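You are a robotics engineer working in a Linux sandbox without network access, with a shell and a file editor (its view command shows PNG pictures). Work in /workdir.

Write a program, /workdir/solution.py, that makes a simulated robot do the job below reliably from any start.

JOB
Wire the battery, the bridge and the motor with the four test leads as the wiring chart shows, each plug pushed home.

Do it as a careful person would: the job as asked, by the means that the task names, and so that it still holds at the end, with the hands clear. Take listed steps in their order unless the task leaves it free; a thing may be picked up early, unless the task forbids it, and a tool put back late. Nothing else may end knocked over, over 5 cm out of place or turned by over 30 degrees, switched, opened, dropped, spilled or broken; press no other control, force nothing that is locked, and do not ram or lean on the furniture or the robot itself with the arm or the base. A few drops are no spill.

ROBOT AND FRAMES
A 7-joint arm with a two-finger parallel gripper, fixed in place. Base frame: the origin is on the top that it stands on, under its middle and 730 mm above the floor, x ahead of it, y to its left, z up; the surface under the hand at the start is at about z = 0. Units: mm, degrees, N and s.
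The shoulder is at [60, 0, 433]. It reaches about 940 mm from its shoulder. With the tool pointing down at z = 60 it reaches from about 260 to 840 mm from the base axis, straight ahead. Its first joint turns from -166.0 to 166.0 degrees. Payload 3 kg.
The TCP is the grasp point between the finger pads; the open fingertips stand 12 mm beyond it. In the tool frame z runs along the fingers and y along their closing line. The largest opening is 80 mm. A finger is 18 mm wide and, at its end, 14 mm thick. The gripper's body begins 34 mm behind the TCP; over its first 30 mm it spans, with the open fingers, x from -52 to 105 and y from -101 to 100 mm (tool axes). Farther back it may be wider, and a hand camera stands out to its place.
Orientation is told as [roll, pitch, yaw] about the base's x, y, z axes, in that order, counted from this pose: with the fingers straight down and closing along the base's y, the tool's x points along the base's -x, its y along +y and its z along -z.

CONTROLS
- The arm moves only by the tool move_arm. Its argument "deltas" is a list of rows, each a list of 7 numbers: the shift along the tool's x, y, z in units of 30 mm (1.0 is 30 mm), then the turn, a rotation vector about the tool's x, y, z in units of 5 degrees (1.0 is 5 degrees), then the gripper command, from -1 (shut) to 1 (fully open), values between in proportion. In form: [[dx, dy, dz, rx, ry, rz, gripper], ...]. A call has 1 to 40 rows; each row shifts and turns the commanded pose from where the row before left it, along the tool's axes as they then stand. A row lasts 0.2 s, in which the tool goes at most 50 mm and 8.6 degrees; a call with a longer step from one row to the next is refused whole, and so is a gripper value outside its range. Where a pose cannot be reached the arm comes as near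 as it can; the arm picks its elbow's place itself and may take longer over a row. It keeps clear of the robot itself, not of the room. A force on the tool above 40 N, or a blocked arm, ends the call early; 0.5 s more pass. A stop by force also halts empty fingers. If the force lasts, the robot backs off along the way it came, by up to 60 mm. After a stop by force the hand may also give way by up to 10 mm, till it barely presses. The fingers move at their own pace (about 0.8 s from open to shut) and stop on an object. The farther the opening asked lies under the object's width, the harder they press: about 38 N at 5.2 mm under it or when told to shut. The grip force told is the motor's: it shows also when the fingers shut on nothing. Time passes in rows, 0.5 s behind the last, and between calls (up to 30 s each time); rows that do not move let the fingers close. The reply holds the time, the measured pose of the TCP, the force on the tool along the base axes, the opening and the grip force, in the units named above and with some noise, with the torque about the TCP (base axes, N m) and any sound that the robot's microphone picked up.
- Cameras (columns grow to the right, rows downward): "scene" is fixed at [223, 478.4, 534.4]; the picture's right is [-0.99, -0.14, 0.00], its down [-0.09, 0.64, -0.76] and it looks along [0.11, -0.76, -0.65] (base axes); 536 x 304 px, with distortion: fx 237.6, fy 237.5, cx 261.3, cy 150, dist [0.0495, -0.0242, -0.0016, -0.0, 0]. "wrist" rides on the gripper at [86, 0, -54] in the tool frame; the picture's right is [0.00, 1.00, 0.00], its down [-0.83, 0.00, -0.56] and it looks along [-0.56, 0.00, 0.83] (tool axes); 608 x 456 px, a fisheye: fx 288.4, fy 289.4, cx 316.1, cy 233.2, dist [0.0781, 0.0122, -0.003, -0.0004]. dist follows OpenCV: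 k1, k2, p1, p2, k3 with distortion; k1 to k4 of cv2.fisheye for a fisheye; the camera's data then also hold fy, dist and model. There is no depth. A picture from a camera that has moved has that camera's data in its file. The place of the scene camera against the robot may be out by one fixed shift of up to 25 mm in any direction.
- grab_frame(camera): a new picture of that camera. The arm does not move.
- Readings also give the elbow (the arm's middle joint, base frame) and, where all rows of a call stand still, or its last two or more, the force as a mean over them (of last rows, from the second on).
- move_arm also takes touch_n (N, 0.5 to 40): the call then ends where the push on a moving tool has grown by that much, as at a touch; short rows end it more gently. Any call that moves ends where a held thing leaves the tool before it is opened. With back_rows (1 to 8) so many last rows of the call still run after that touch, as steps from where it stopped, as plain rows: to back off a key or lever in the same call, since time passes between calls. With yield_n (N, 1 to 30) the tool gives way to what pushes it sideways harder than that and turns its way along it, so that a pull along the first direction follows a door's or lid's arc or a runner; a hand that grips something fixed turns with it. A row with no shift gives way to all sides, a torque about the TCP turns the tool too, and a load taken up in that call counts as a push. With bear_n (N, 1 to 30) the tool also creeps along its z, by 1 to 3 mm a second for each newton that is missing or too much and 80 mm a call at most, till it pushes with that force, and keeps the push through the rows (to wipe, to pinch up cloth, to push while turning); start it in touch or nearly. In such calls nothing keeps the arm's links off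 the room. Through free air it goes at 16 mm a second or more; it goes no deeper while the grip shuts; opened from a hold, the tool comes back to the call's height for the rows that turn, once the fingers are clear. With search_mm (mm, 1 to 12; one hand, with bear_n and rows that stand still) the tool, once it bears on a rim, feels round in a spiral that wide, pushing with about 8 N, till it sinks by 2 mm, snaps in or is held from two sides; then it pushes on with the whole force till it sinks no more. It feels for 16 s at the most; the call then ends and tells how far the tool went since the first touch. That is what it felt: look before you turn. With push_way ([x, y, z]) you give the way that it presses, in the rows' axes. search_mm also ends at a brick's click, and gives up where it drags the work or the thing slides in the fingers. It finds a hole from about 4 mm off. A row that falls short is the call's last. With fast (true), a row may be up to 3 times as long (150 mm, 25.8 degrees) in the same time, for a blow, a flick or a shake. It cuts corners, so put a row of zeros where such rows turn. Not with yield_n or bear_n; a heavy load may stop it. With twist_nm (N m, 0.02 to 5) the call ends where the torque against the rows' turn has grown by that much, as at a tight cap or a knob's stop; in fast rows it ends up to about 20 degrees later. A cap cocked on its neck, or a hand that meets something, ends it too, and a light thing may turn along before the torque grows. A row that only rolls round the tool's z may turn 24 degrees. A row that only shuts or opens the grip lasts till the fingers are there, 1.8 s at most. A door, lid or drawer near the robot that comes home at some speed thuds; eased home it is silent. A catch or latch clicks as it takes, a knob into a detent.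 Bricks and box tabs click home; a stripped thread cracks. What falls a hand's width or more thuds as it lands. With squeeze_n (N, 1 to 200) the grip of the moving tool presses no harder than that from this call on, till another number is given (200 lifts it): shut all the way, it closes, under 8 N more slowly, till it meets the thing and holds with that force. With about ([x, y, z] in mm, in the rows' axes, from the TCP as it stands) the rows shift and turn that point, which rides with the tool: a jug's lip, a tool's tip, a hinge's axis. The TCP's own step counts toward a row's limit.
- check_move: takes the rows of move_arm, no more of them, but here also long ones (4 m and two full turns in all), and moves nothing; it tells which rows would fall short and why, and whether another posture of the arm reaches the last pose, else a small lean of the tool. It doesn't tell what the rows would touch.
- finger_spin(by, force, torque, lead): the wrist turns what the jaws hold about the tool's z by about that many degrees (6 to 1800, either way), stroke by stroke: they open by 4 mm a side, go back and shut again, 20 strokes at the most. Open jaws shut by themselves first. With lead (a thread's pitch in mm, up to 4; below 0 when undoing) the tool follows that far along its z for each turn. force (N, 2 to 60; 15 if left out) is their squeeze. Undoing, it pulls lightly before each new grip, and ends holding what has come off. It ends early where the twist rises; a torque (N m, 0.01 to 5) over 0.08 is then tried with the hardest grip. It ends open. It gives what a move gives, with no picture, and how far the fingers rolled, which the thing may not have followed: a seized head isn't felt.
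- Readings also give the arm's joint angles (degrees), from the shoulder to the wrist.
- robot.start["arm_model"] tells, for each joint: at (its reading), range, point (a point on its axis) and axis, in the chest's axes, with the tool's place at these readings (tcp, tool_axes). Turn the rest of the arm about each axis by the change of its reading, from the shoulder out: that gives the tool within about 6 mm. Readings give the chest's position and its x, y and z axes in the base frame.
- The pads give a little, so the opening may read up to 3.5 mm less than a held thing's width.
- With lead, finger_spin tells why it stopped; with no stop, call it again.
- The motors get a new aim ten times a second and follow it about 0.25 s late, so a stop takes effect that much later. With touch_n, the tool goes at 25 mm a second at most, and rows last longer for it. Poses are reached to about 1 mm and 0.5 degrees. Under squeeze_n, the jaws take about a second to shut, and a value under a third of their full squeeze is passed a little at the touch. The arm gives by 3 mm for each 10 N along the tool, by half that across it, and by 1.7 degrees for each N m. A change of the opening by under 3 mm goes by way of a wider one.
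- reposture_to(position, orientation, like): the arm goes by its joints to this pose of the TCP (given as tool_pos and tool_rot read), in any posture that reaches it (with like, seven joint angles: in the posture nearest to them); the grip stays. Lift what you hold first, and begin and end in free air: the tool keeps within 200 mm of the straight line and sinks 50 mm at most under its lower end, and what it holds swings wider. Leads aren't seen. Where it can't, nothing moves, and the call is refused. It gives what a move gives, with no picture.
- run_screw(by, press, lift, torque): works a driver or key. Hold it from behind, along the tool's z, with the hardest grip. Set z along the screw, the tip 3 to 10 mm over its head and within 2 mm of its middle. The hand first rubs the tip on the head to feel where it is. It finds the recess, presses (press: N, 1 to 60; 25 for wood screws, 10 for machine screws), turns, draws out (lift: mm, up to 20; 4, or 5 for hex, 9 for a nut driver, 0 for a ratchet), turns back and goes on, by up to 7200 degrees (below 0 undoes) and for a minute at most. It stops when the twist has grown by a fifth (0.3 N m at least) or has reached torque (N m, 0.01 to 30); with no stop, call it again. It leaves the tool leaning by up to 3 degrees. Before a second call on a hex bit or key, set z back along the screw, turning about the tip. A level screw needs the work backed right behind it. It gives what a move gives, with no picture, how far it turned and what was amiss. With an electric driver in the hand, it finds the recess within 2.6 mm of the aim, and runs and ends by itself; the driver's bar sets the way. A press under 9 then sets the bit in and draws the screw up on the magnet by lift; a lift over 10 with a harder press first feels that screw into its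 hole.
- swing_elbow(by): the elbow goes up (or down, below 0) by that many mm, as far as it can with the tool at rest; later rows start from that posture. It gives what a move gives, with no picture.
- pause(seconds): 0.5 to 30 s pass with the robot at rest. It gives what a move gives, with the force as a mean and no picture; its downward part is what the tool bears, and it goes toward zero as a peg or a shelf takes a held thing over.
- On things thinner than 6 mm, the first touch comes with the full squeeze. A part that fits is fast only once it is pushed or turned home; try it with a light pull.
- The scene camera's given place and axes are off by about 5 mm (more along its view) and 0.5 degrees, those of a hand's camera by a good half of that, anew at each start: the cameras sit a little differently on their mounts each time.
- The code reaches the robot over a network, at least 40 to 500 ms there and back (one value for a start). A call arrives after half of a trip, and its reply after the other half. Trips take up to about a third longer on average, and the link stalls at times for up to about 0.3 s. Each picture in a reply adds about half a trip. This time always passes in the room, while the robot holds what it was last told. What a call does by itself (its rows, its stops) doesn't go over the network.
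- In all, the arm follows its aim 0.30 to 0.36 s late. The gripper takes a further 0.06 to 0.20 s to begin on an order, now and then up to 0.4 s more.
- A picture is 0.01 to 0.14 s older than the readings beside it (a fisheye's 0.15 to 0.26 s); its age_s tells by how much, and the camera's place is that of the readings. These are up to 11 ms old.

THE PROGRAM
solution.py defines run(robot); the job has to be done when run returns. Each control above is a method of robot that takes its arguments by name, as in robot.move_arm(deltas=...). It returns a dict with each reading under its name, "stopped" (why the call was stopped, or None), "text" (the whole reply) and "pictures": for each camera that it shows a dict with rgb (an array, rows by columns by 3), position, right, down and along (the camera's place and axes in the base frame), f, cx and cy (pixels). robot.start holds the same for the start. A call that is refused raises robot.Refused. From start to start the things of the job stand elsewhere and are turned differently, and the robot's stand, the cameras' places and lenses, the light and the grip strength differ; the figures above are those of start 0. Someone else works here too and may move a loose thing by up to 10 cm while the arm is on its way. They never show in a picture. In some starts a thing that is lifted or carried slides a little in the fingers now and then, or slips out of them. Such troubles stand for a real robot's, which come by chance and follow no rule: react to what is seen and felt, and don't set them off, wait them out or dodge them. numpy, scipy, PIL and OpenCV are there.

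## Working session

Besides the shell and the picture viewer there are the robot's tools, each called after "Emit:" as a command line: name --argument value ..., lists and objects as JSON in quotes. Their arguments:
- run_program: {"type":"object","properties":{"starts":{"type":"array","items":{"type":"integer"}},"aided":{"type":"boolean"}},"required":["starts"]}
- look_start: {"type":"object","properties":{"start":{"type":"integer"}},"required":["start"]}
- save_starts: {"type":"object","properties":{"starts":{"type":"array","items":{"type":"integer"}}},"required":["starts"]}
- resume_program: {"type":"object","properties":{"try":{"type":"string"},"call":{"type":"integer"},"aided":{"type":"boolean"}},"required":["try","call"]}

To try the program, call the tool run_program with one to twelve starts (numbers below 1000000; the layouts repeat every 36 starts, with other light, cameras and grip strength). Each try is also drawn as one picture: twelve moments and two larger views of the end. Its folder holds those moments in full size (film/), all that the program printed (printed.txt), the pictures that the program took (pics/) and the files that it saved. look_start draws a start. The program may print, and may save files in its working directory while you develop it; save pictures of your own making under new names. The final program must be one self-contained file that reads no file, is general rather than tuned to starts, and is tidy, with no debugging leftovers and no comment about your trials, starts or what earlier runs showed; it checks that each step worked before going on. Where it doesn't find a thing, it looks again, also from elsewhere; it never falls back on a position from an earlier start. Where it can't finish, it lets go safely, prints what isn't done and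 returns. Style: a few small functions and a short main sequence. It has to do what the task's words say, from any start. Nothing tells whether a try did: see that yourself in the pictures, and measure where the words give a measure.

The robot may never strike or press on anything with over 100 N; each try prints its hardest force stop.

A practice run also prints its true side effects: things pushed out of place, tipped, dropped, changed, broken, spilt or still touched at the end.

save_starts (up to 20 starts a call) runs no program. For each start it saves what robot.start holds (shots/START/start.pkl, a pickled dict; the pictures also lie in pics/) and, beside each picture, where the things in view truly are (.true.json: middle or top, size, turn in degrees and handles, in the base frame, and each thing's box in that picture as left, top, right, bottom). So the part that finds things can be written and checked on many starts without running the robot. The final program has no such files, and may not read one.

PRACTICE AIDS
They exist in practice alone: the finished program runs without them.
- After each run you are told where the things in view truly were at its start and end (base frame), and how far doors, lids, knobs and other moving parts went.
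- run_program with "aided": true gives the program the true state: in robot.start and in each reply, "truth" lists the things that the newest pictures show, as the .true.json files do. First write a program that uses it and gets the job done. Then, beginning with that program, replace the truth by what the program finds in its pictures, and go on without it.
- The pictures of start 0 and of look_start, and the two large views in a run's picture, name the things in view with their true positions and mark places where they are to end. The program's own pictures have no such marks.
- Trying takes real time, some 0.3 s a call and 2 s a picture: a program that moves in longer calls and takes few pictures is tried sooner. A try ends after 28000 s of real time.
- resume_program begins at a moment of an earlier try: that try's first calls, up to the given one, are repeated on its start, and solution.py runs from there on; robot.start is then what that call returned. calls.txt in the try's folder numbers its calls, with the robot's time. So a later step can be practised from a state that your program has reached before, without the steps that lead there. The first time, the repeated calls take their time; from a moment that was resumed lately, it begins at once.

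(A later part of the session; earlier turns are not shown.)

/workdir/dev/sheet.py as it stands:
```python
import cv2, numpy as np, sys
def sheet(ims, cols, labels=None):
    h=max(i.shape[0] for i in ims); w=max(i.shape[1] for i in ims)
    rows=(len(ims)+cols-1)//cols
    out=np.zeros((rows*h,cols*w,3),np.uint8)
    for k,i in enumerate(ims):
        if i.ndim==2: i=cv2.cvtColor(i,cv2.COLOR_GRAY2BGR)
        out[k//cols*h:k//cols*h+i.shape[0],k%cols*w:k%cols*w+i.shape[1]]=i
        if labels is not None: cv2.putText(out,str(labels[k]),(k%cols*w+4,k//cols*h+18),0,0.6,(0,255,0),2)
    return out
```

View /workdir/dev/s1.png

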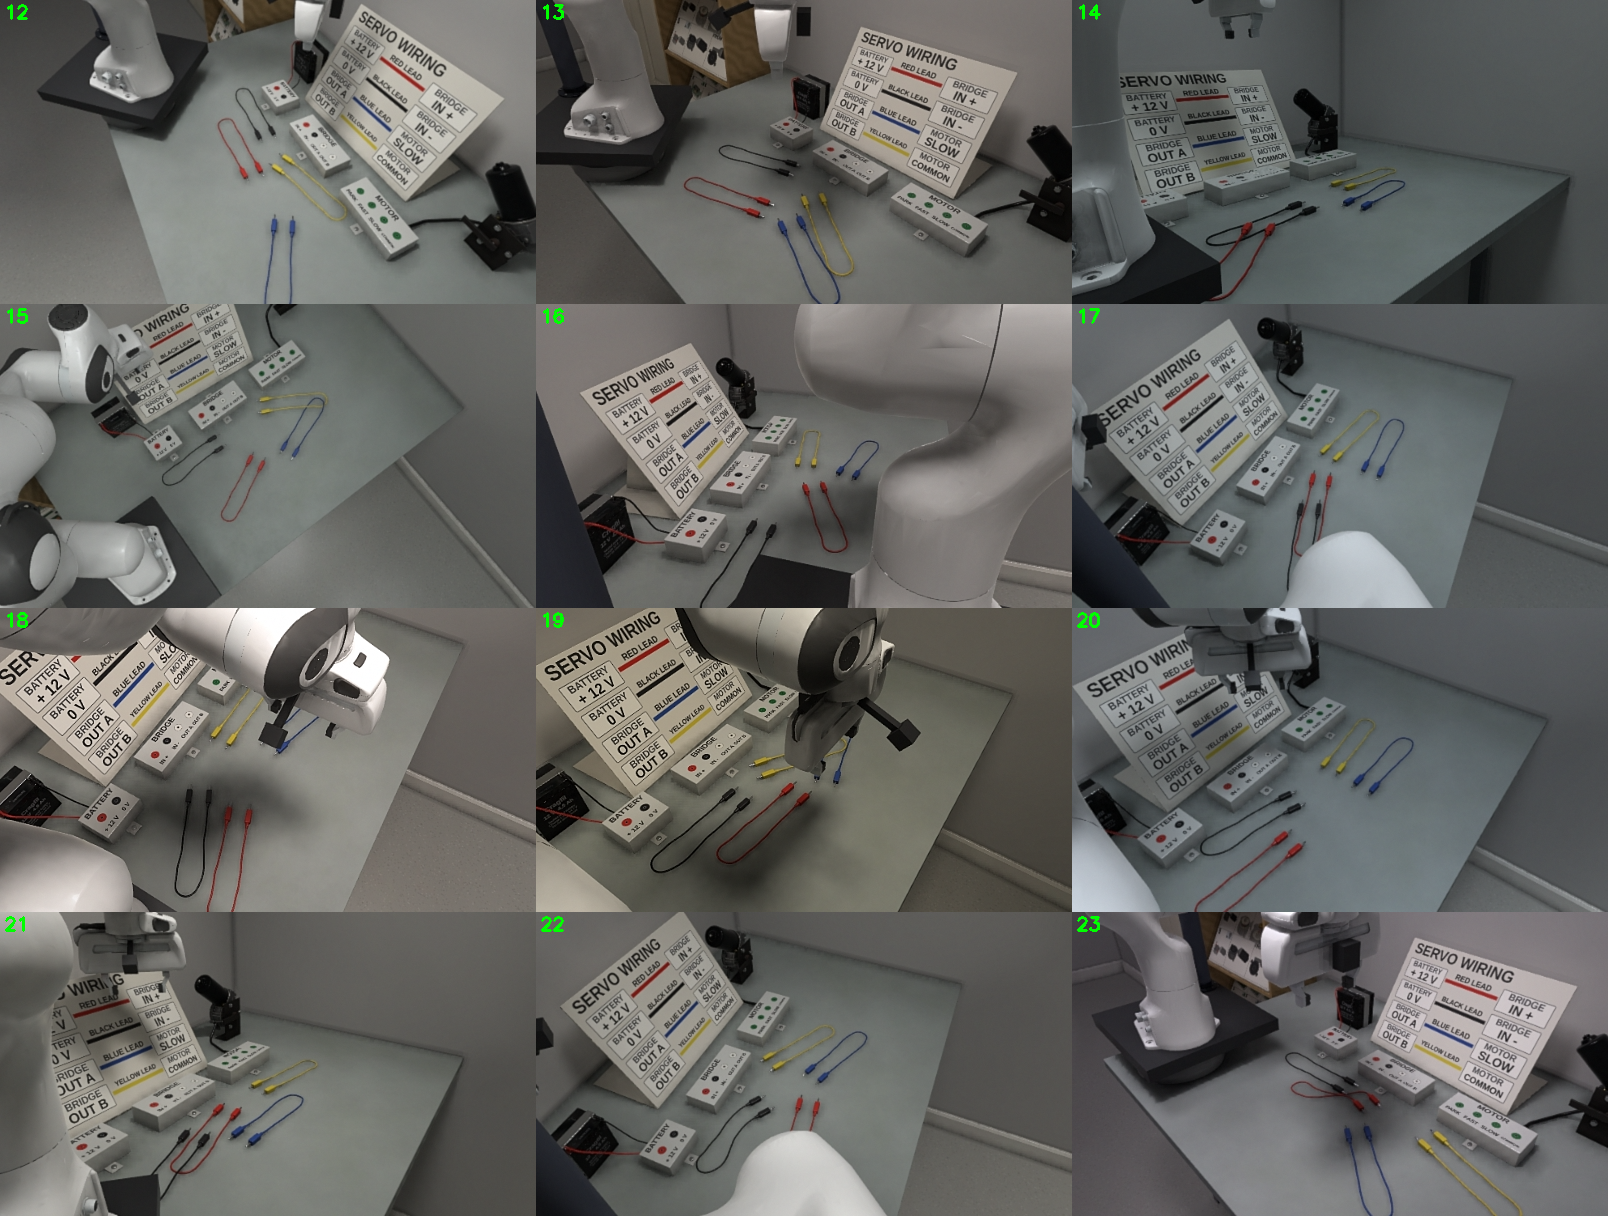

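View /workdir/dev/s2.png

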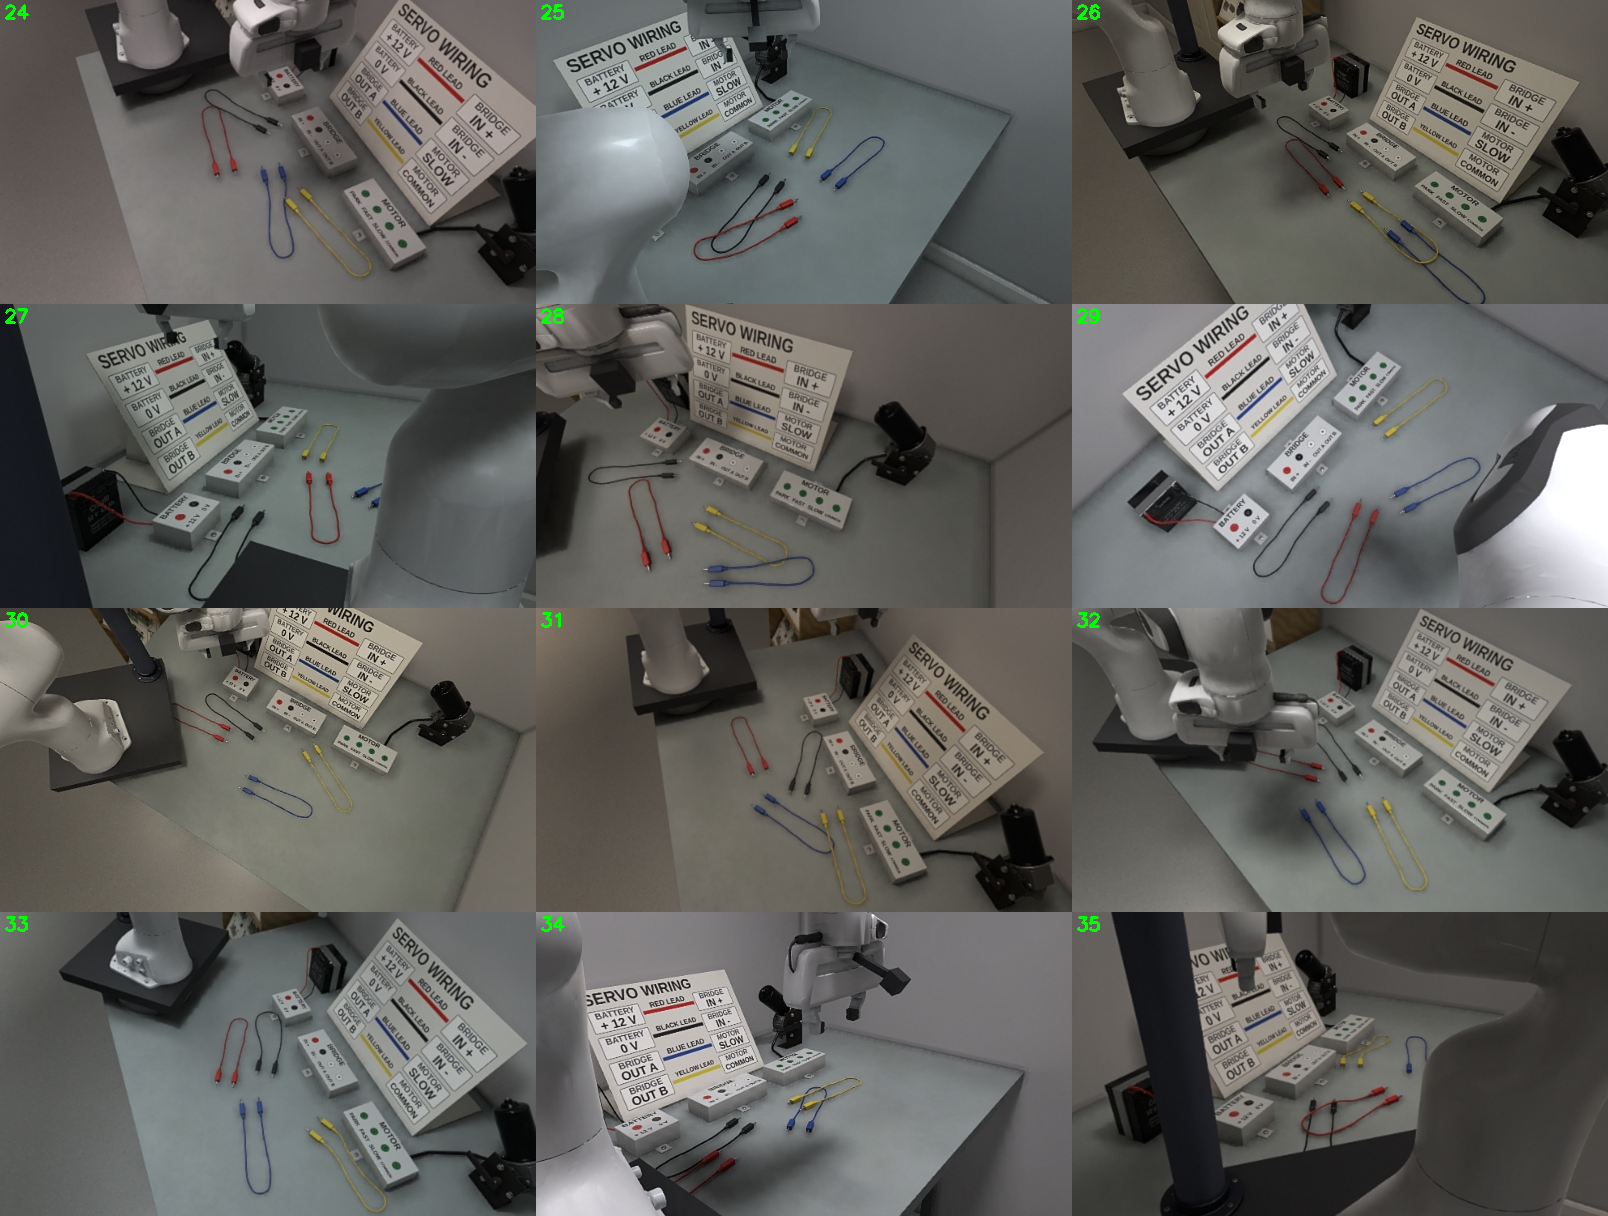

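```bash
cd /workdir; cat > dev/base.py <<'E'
import numpy as np, cv2, pickle
from scipy.spatial.transform import Rotation as Rot
DOWN=np.diag([-1.,1,-1])
def rot_of(r): return Rot.from_euler('xyz',r,degrees=True).as_matrix()@DOWN
def pose(r): return np.array(r['tool_pos'],float), rot_of(r['tool_rot'])
def frame(yaw,lean=0):
    """tool x points along heading yaw; lean>0: fingers lean toward tool x (camera side up)"""
    return Rot.from_euler('z',yaw+180,degrees=True).as_matrix()@DOWN@Rot.from_euler('y',lean,degrees=True).as_matrix()
def rows_between(p0,R0,p1,R1,g,step=30,turn=7):
    rv=Rot.from_matrix(R0.T@R1).as_rotvec(degrees=True)
    n=int(max(1,np.ceil(np.linalg.norm(p1-p0)/step),np.ceil(np.linalg.norm(rv)/turn)))
    out=[];R=R0
    for i in range(n):
        out.append([*(R.T@(p1-p0)/n/30),*(rv/n/5),g]); R=R@Rot.from_rotvec(rv/n,degrees=True).as_matrix()
    return [[float(v) for v in r] for r in out]
class Bot:
    def __init__(s,robot): s.r=robot; s.last=robot.start; s.g=1; s.log=[]
    def note(s,r,tag=''):
        s.last=r; s.log.append((tag,r)); print(tag,r['clock'],r['tool_pos'],r['tool_rot'],'F',r['wrist_force'],'w',r['width'],r['gripper_force'],r['joint angles'],r['stopped'],list(r.get('pictures',{}))); return r
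    def go(s,p,R,g=None,step=30,turn=7,tag='go',**kw):
        if g is not None: s.g=g
        p0,R0=pose(s.last)
        rows=rows_between(p0,R0,np.array(p,float),R,s.g,step,turn)
        while rows:
            r=s.note(s.r.move_arm(deltas=rows[:40],**kw),tag); rows=rows[40:]
            if r['stopped']: break
        return r
    def pic(s,cam='wrist'):
        r=s.r.grab_frame(camera=cam); s.log.append(('pic',r)); return r
    def save(s): pickle.dump(s.log,open('log.pkl','wb'))
E
cat dev/base.py > solution.py; cat >> solution.py <<'E'
def run(robot):
    b=Bot(robot)
    print(robot.start.keys())
    r=b.go([430,50,300],frame(180)); print(r['text']); print(r.keys())
    r=b.pic(); print(r['text'],r.keys())
    b.go([450,-80,250],frame(-90)); b.pic(); b.pic('scene')
    b.go([480,170,150],frame(-90)); b.pic()
    b.go([480,170,100],frame(-90)); b.pic()
    b.go([500,0,80],frame(-90)); b.pic()
    b.go([470,-20,40],frame(-90),g=-1); b.pic()
    b.go([470,-20,200],frame(-90),g=1); b.pic()
    b.go([700,-150,400],frame(-135)); b.pic('scene')
    b.go([700,-150,400],frame(-135,-45)); b.pic('scene')
    b.go([700,-150,400],frame(-90,0)); b.pic('scene')
    b.go([700,-150,400],frame(-45,0)); b.pic('scene')
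    print(robot.check_move(deltas=[[0,0,-40,0,0,0,1]]))
    b.save()
E
```

```text
(no output)
```

Emit:
run_program --starts '[9]' --aided true

```text
start 9: the program ran to its end; ended at 31 s after 24 calls; force stops 0; side effects: none; picture: runs/004_start9/film.png
truly, at the start (base frame, mm): red test lead middle [328.0, 64.0, 2.0]; red test plug middle [436.0, 6.0, 6.0], turned -108.0 degrees; red test plug middle [449.0, 46.0, 6.0], turned -108.0 degrees; black test lead middle [256.0, 131.0, 3.0]; black test plug middle [367.0, 84.0, 6.0], turned -108.0 degrees; black test plug middle [380.0, 124.0, 6.0], turned -108.0 degrees; blue test lead middle [651.0, 103.0, 2.0]; blue test plug middle [565.0, 16.0, 6.0], turned 125.0 degrees; blue test plug middle [541.0, 51.0, 6.0], turned 125.0 degrees; yellow test lead middle [690.0, 160.0, 3.0]; yellow test plug middle [586.0, 121.0, 6.0], turned 120.0 degrees; yellow test plug middle [565.0, 157.0, 6.0], turned 120.0 degrees; wiring chart middle [490.0, 404.0, 133.0], turned 0.0 degrees
truly, at the end (base frame, mm): red test lead middle [328.0, 64.0, 2.0]; red test plug middle [436.0, 6.0, 6.0], turned -108.0 degrees; red test plug middle [449.0, 46.0, 6.0], turned -108.0 degrees; black test lead middle [256.0, 131.0, 3.0]; black test plug middle [367.0, 84.0, 6.0], turned -108.0 degrees; black test plug middle [380.0, 124.0, 6.0], turned -108.0 degrees; blue test lead middle [651.0, 103.0, 2.0]; blue test plug middle [565.0, 16.0, 6.0], turned 125.0 degrees; blue test plug middle [541.0, 51.0, 6.0], turned 125.0 degrees; yellow test lead middle [690.0, 160.0, 3.0]; yellow test plug middle [586.0, 121.0, 6.0], turned 120.0 degrees; yellow test plug middle [565.0, 157.0, 6.0], turned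 120.0 degrees
45.1, 45.2] F [0.1, 0.4, -0.1] w 79.9 0.1 [16.5, 18.9, -41.4, 110.0, 69.1, 58.0, -107.7] None []
go 28.1 [699.4, -151.3, 401.0] [0.3, -0.2, 90.1] F [0.6, -0.2, -0.4] w 79.9 0.0 [27.6, 29.1, -49.7, 94.1, 23.7, 68.2, -117.7] None []
go 30.6 [700.5, -148.3, 398.9] [0.0, 0.1, 135.1] F [0.7, -0.4, 0.2] w 79.9 0.1 [22.3, 26.1, -42.0, 95.0, 18.8, 66.1, -159.6] None []
{'stopped': None, 'text': 'would fall short: row 1 (row 1: the arm is stretched; short by 931.0 mm and 0.0 degrees; no clear posture reaches the last pose from here)', 'would fall short': 'row 1 (row 1: the arm is stretched; short by 931.0 mm and 0.0 degrees; no clear posture reaches the last pose from here)', 'truth': [{'name': 'red test lead', 'centre': [328.0, 64.0, 2.0], 'corners': [[412.0, 14.0, 6.0], [425.0, 54.0, 6.0], [255.0, 106.0, 2.0], [248.0, 74.0, 2.0]], 'top_z': 6.0}, {'name': 'red test plug', 'centre': [436.0, 6.0, 6.0], 'size': [12.0, 12.0, 54.0], 'yaw': -108.0, 'tilt': 90, 'foot_top_z': [0.0, 12.0]}, {'name': 'red test plug', 'centre': [449.0, 46.0, 6.0], 'size': [12.0, 12.0, 54.0], 'yaw': -108.0, 'tilt': 90, 'foot_top_z': [0.0, 12.0]}, {'name': 'black test lead', 'centre': [256.0, 131.0, 3.0], 'corners': [[343.0, 92.0, 6.0], [356.0, 132.0, 6.0], [181.0, 163.0, 2.0], [176.0, 134.0, 2.0]], 'top_z': 6.0}, {'name': 'black test plug', 'centre': [367.0, 84.0, 6.0], 'size': [12.0, 12.0, 54.0], 'yaw': -108.0, 'tilt': 90, 'foot_top_z': [0.0, 12.0]}, {'name': 'black test plug', 'centre': [380.0, 124.0, 6.0], 'size': [12.0, 12.0, 54.0], 'yaw': -108.0, 'tilt': 90, 'foot_top_z': [0.0, 12.0]}, {'name': 'blue test lead', 'centre': [651.0, 103.0, 2.0], 'corners': [[585.0, 31.0, 6.0], [724.0, 137.0, 2.0], [708.0, 160.0, 2.0], [561.0, 65.0, 6.0]], 'top_z': 6.0}, {'name': 'blue test plug', 'centre':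 [565.0, 16.0, 6.0], 'size': [12.0, 12.0, 54.0], 'yaw': 125.0, 'tilt': 90, 'foot_top_z': [0.0, 12.0]}, {'name': 'blue test plug', 'centre': [541.0, 51.0, 6.0], 'size': [12.0, 12.0, 54.0], 'yaw': 125.0, 'tilt': 90, 'foot_top_z': [0.0, 12.0]}, {'name': 'yellow test lead', 'centre': [690.0, 160.0, 3.0], 'corners': [[607.0, 133.0, 6.0], [772.0, 147.0, 2.0], [771.0, 176.0, 2.0], [586.0, 169.0, 6.0]], 'top_z': 6.0}, {'name': 'yellow test plug', 'centre': [586.0, 121.0, 6.0], 'size': [12.0, 12.0, 54.0], 'yaw': 120.0, 'tilt': 90, 'foot_top_z': [0.0, 12.0]}, {'name': 'yellow test plug', 'centre': [565.0, 157.0, 6.0], 'size': [12.0, 12.0, 54.0], 'yaw': 120.0, 'tilt': 90, 'foot_top_z': [0.0, 12.0]}], 'pictures': {}}
```

```bash
cd /workdir; ls runs/004_start9 runs/004_start9/*/; cut -c1-220 runs/004_start9/printed.txt | head -50; cat runs/004_start9/calls.txt | cut -c1-150| head -8; cd dev; python3 -c "
from sheet import *
import glob
f=sorted(glob.glob('../runs/004_start9/pics/*wrist.png'))
print(f)
cv2.imwrite('a.png',sheet([cv2.imread(i) for i in f[1:7]],3))
f=sorted(glob.glob('../runs/004_start9/pics/*scene.png'))
cv2.imwrite('b.png',sheet([cv2.resize(cv2.imread(i),None,fx=1.7,fy=1.7) for i in f[-4:]],2))
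"
```

```text
runs/004_start9:
calls.txt
film
film.png
log.pkl
pics
printed.txt
solution.py

runs/004_start9/film/:
00_0s.png
01_7s.png
02_8s.png
03_8s.png
04_15s.png
05_23s.png
06_23s.png
07_25s.png
08_28s.png
09_28s.png
10_31s.png
11_31s.png

runs/004_start9/pics/:
000_scene.json
000_scene.png
000_wrist.json
000_wrist.png
002_wrist.json
002_wrist.png
005_wrist.json
005_wrist.png
006_scene.json
006_scene.png
008_wrist.json
008_wrist.png
010_wrist.json
010_wrist.png
013_wrist.json
013_wrist.png
015_wrist.json
015_wrist.png
017_wrist.json
017_wrist.png
020_scene.json
020_scene.png
022_scene.json
022_scene.png
024_scene.json
024_scene.png
026_scene.json
026_scene.png
dict_keys(['stopped', 'text', 'clock', 'tool_pos', 'tool_rot', 'wrist_force', 'ft_torque', 'width', 'gripper_force', 'joint angles', 'elbow', 'chest position', 'chest axes', 'truth', 'pictures', 'arm_model'])
go 3.4 [429.0, 48.9, 298.5] [0.1, 0.1, 0.0] F [0.6, 0.4, 0.4] w 80.0 0.0 [33.1, -19.3, -27.9, 159.4, -14.1, 38.7, 17.7] None []
clock: 3.4
tool_pos: [429.0, 48.9, 298.5]
tool_rot: [0.1, 0.1, 0.0]
wrist_force: [0.6, 0.4, 0.4]
ft_torque: [-0.02, -0.01, -0.02]
width: 80.0
gripper_force: 0.0
joint angles: [33.1, -19.3, -27.9, 159.4, -14.1, 38.7, 17.7]
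elbow: [53.0, -52.6, 753.8]
joints allow a turn about the tool's z of: [110.0, -260.0]
chest position: [-0.1, 0.0, 433.0]
chest axes: [[1.0, 0.0, 0.0], [0.0, 1.0, 0.0], [0.0, 0.0, 1.0]]
dict_keys(['stopped', 'text', 'clock', 'tool_pos', 'tool_rot', 'wrist_force', 'ft_torque', 'width', 'gripper_force', 'joint angles', 'elbow', "joints allow a turn about the tool's z of", 'chest position', 'chest axes', '
taken dict_keys(['stopped', 'text', 'taken', 'truth', 'pictures'])
go 7.1 [451.0, -79.1, 253.7] [-0.3, 0.1, 90.0] F [0.0, -0.6, 0.5] w 80.0 0.0 [46.2, -10.8, -61.0, 156.0, -18.9, 30.4, -88.0] None []
go 10.6 [479.5, 169.5, 147.3] [0.3, 0.0, 89.7] F [0.0, -0.1, -0.1] w 80.0 0.1 [60.1, 24.3, -31.7, 142.7, 38.2, 20.7, -95.3] None []
go 12.2 [479.8, 171.4, 100.7] [0.2, -0.1, 90.2] F [-0.8, -0.1, -0.4] w 80.0 0.1 [52.1, 31.6, -21.8, 139.2, 46.1, 15.9, -102.0] None []
go 14.5 [499.9, -1.3, 81.9] [-0.2, 0.0, 90.3] F [0.6, -0.1, 0.1] w 80.0 0.0 [28.0, 33.9, -18.6, 139.5, 52.8, 12.8, -130.0] None []
go 16.7 [470.3, -18.7, 38.1] [0.0, 0.1, 89.9] F [-0.5, 0.4, -0.5] w 0.2 16.4 [15.2, 39.5, -6.3, 138.7, 62.9, 4.3, -142.3] None []
go 19.0 [471.1, -20.4, 199.8] [-0.1, 0.1, 89.9] F [-0.3, 0.0, -0.3] w 79.9 0.0 [49.4, 9.2, -48.3, 153.6, 19.2, 21.1, -106.4] None []
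go 22.6 [699.2, -150.8, 399.4] [0.2, 0.1, 45.1] F [0.1, -0.2, -0.3] w 79.9 0.0 [31.2, 31.4, -54.6, 94.2, 27.0, 68.9, -74.6] None []
go 25.1 [700.9, -150.0, 402.3] [-0.4, -45.1, 45.2] F [0.1, 0.4, -0.1] w 79.9 0.1 [16.5, 18.9, -41.4, 110.0, 69.1, 58.0, -107.7] None []
go 28.1 [699.4, -151.3, 401.0] [0.3, -0.2, 90.1] F [0.6, -0.2, -0.4] w 79.9 0.0 [27.6, 29.1, -49.7, 94.1, 23.7, 68.2, -117.7] None []
go 30.6 [700.5, -148.3, 398.9] [0.0, 0.1, 135.1] F [0.7, -0.4, 0.2] w 79.9 0.1 [22.3, 26.1, -42.0, 95.0, 18.8, 66.1, -159.6] None []
{'stopped': None, 'text': 'would fall short: row 1 (row 1: the arm is stretched; short by 931.0 mm and 0.0 degrees; no clear posture reaches the last pose from here)', 'would fall short': 'row 1 (row 1: the arm is stretc
1 3.4 s move_arm
2 3.6 s grab_frame
3 7.1 s move_arm
4 7.3 s grab_frame
5 7.7 s grab_frame
6 10.6 s move_arm
7 10.8 s grab_frame
8 12.2 s move_arm
['../runs/004_start9/pics/000_wrist.png', '../runs/004_start9/pics/002_wrist.png', '../runs/004_start9/pics/005_wrist.png', '../runs/004_start9/pics/008_wrist.png', '../runs/004_start9/pics/010_wrist.png', '../runs/004_start9/pics/013_wrist.png', '../runs/004_start9/pics/015_wrist.png', '../runs/004_start9/pics/017_wrist.png']
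```

View /workdir/dev/a.png

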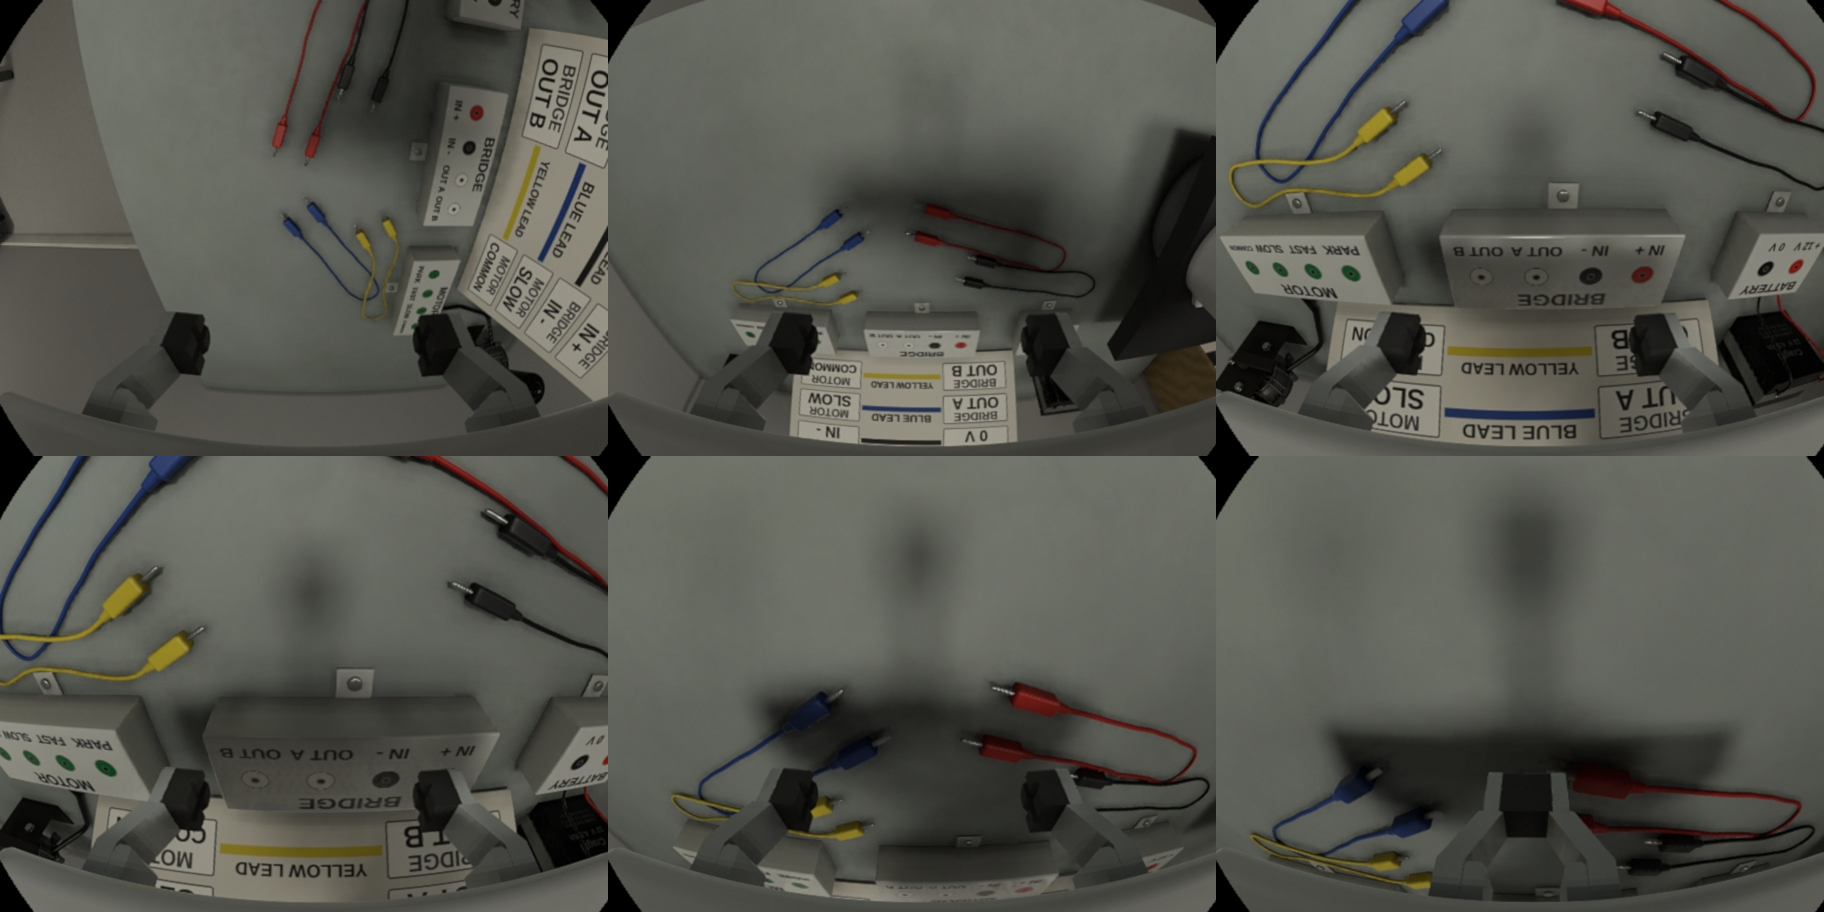

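View /workdir/dev/b.png

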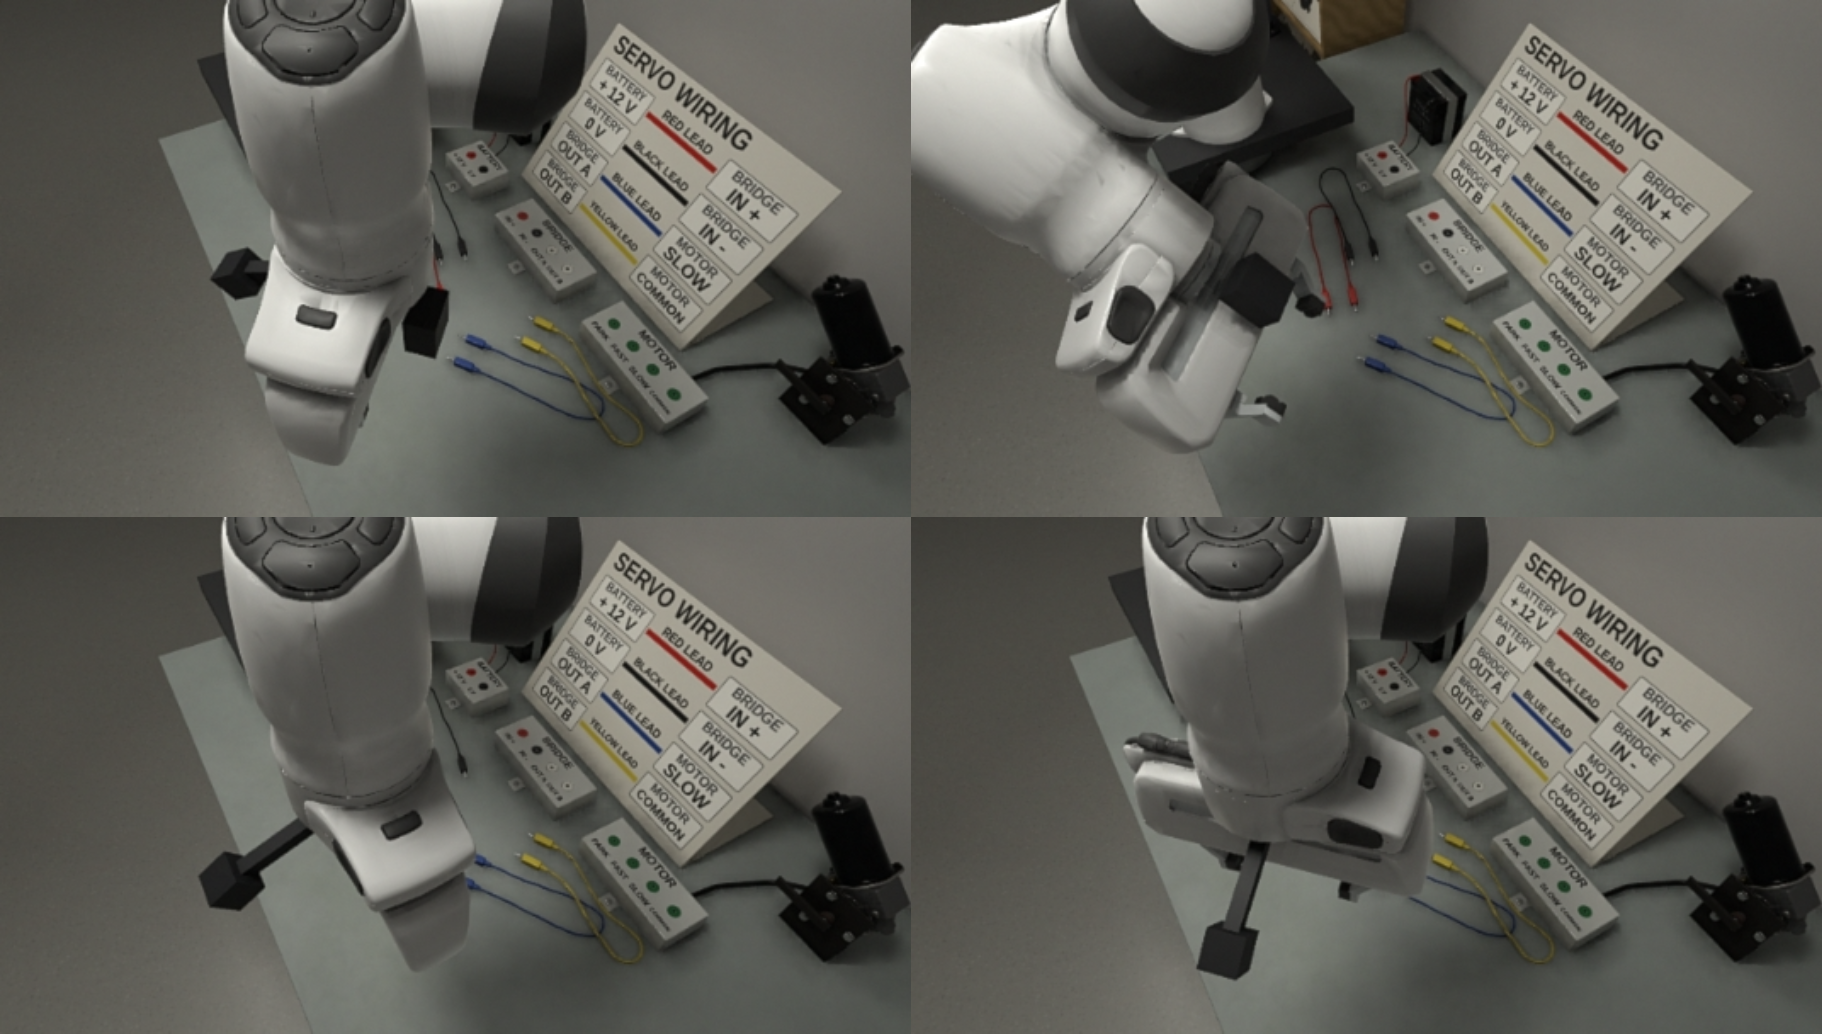

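```bash
cd /workdir; cat dev/base.py > solution.py; cat >> solution.py <<'E'
def run(robot):
    b=Bot(robot)
    b.go([400,150,350],frame(180),g=-1)
    b.go([230,-290,260],frame(-56+360))
    for i in range(3): b.note(robot.pause(seconds=0.5),'pause')
    b.pic('scene')
    b.go([230,-290,260],frame(-56+360)); b.go([230,-290,260],frame(-56+360))
    for i in range(3): b.note(robot.move_arm(deltas=[[0,0,0,0,0,0,-1]]),'zero')
    for i in range(3): b.note(robot.move_arm(deltas=[[0,0,1/30,0,0,0,-1]]),'1mm')
    for i in range(3): b.note(robot.move_arm(deltas=[[0,0,-0.3/30,0,0,0,-1]]),'-.3mm')
    b.go([230,-290,260],frame(-56+360,45)); b.pic('scene')
    b.go([230,-290,260],frame(-56+360-90),g=0); b.pic('scene')
    b.go([480,-20,200],frame(0-45),g=-0.5)
    b.go([480,-20,200],frame(0))
    for lean in [0,30,40,45,50,55,60]:
        b.go([480,-20,50],frame(0,lean))
        r=b.go([480,-20,-5],frame(0,lean),step=3,touch_n=3,tag=f'touch{lean}'); print(r['ft_torque'])
        if lean in(45,55): b.pic('scene')
        b.go([480,-20,50],frame(0,lean))
    b.go([480,-20,150],frame(0,0))
    b.go([480,-20,150],frame(-90,0))
    b.go([480,-20,150],frame(-180,0))
    for lean in [-15,-30,-45,-60]:
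        b.go([480,-20,110],frame(180,lean))
        r=b.go([480,-20,-5],frame(180,lean),step=3,touch_n=3,tag=f'touch{lean}'); print(r['ft_torque'])
        if lean in(-45,): b.pic('scene')
        b.go([480,-20,110],frame(180,lean))
    b.save()
E
```

```text
(no output)
```

Emit:
run_program --starts '[14]'

```text
start 14: the program ran to its end; ended at 118 s after 62 calls; force stops 1, the hardest at 40 N; side effects: none; picture: runs/005_start14/film.png
truly, at the start (base frame, mm): red test lead middle [248.0, 17.0, 3.0]; red test plug middle [357.0, 74.0, 6.0], turned -53.0 degrees; red test plug middle [331.0, 107.0, 6.0], turned -51.0 degrees; black test lead middle [343.0, 108.0, 2.0]; black test plug middle [464.0, 89.0, 6.0], turned -89.0 degrees; black test plug middle [464.0, 131.0, 6.0], turned -89.0 degrees; blue test lead middle [674.0, 67.0, 2.0]; blue test plug middle [559.0, 25.0, 6.0], turned 100.0 degrees; blue test plug middle [552.0, 66.0, 6.0], turned 100.0 degrees; yellow test lead middle [744.0, 157.0, 2.0]; yellow test plug middle [625.0, 129.0, 6.0], turned 93.0 degrees; yellow test plug middle [622.0, 171.0, 6.0], turned 93.0 degrees; wiring chart middle [463.0, 461.0, 133.0], turned 2.0 degrees
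truly, at the end (base frame, mm): red test lead middle [248.0, 17.0, 3.0]; red test plug middle [357.0, 74.0, 6.0], turned -53.0 degrees; red test plug middle [331.0, 107.0, 6.0], turned -51.0 degrees; black test lead middle [343.0, 108.0, 2.0]; black test plug middle [464.0, 89.0, 6.0], turned -89.0 degrees; black test plug middle [464.0, 131.0, 6.0], turned -89.0 degrees; blue test lead middle [674.0, 67.0, 2.0]; blue test plug middle [559.0, 25.0, 6.0], turned 100.0 degrees; blue test plug middle [552.0, 66.0, 6.0], turned 100.0 degrees; yellow test lead middle [744.0, 157.0, 2.0]; yellow test plug middle [625.0, 129.0, 6.0], turned 93.0 degrees; yellow test plug middle [622.0, 171.0, 6.0], turned 93.0 degrees
 [0.1, -0.6, -0.3] w 20.1 0.1 [-107.8, 98.4, 48.7, 142.2, -164.0, 46.1, -118.9] None []
go 79.3 [479.3, -18.9, 150.3] [-0.2, 0.1, -179.7] F [0.4, 1.1, -0.5] w 20.1 0.1 [-90.7, 72.3, 75.0, 143.5, -91.1, 66.8, -129.6] None []
go 82.9 [480.9, -21.2, 150.0] [0.0, 0.1, 89.7] F [0.7, -0.4, -0.7] w 20.1 0.0 [-90.8, 73.0, 75.1, 143.2, -91.4, 67.7, -39.3] None []
go 86.4 [480.2, -20.4, 150.5] [-0.1, -0.1, -0.1] F [-0.6, 0.2, 0.2] w 20.1 0.1 [-90.9, 73.4, 75.3, 143.4, -91.6, 68.0, 50.7] None []
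go 88.0 [479.5, -19.1, 109.4] [-0.1, -14.9, 0.4] F [-1.0, 0.6, 0.4] w 20.1 0.0 [-93.7, 76.1, 65.7, 146.9, -117.1, 56.9, 59.4] None []
touch-15 95.9 [481.0, -20.7, 14.3] [0.0, -14.8, 0.0] F [0.2, 0.1, 0.8] w 20.1 0.1 [-85.5, 81.6, 52.8, 137.1, -128.8, 51.5, 64.2] stopped in row 35: the force on the tool changed by as much as was asked; the commanded pose now lies on the row's line, as far along as the tool got []
[-0.02, 0.0, -0.03]
go 97.6 [480.6, -18.8, 110.4] [0.1, -14.8, -0.1] F [0.7, -0.1, 1.1] w 20.1 0.0 [-91.6, 72.0, 65.0, 146.4, -115.6, 53.3, 61.7] None []
go 99.2 [480.2, -19.3, 110.2] [0.2, -30.4, 0.0] F [-0.1, 0.2, 0.0] w 20.1 0.1 [-97.2, 76.0, 60.8, 149.8, -141.2, 48.8, 72.0] None []
touch-30 106.9 [478.3, -20.6, 15.3] [-0.2, -29.9, 0.1] F [-0.1, 0.4, -0.6] w 20.1 0.0 [-88.7, 82.2, 48.8, 139.4, -153.8, 46.1, 78.1] stopped in row 34: the force on the tool changed by as much as was asked; the commanded pose now lies on the row's line, as far along as the tool got []
[0.0, 0.01, 0.01]
go 108.6 [479.7, -20.1, 111.2] [-0.2, -29.9, 0.2] F [-0.5, -0.7, 0.3] w 20.1 0.1 [-94.7, 71.6, 60.7, 149.4, -140.2, 46.4, 75.2] None []
go 110.2 [481.1, -20.3, 109.3] [0.3, -43.3, 0.0] F [0.7, -0.1, 0.6] w 20.1 0.0 [-105.7, 86.4, 55.4, 151.3, -163.4, 48.6, 72.8] None []
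touch-45 112.7 [483.9, -20.5, 98.5] [0.4, -42.5, -0.2] F [0.0, 0.3, 1.3] w 20.1 0.0 [-103.3, 85.6, 54.8, 149.6, -163.4, 48.0, 74.8] None []
[0.0, -0.01, 0.02]
go 114.4 [483.8, -20.1, 100.2] [0.4, -42.5, -0.2] F [-0.6, -0.3, 0.2] w 20.1 0.0 [-105.1, 87.7, 54.7, 150.0, -163.1, 48.8, 71.9] None []
go 115.5 [483.8, -20.1, 100.2] [0.5, -42.5, -0.2] F [-0.6, 0.9, -0.4] w 20.1 0.1 [-105.1, 87.7, 54.7, 150.0, -163.1, 48.8, 71.9] None []
touch-60 116.9 [485.3, -20.7, 99.1] [0.7, -42.9, -0.2] F [-0.7, -0.5, -0.6] w 20.1 0.1 [-113.3, 98.6, 51.7, 150.5, -164.0, 51.9, 59.0] None []
[0.02, 0.0, 0.02]
go 118.1 [486.0, -21.3, 100.0] [0.7, -42.9, -0.3] F [-0.4, -1.1, -0.6] w 20.1 0.1 [-113.3, 98.6, 52.0, 150.5, -163.7, 51.9, 59.0] None []
```

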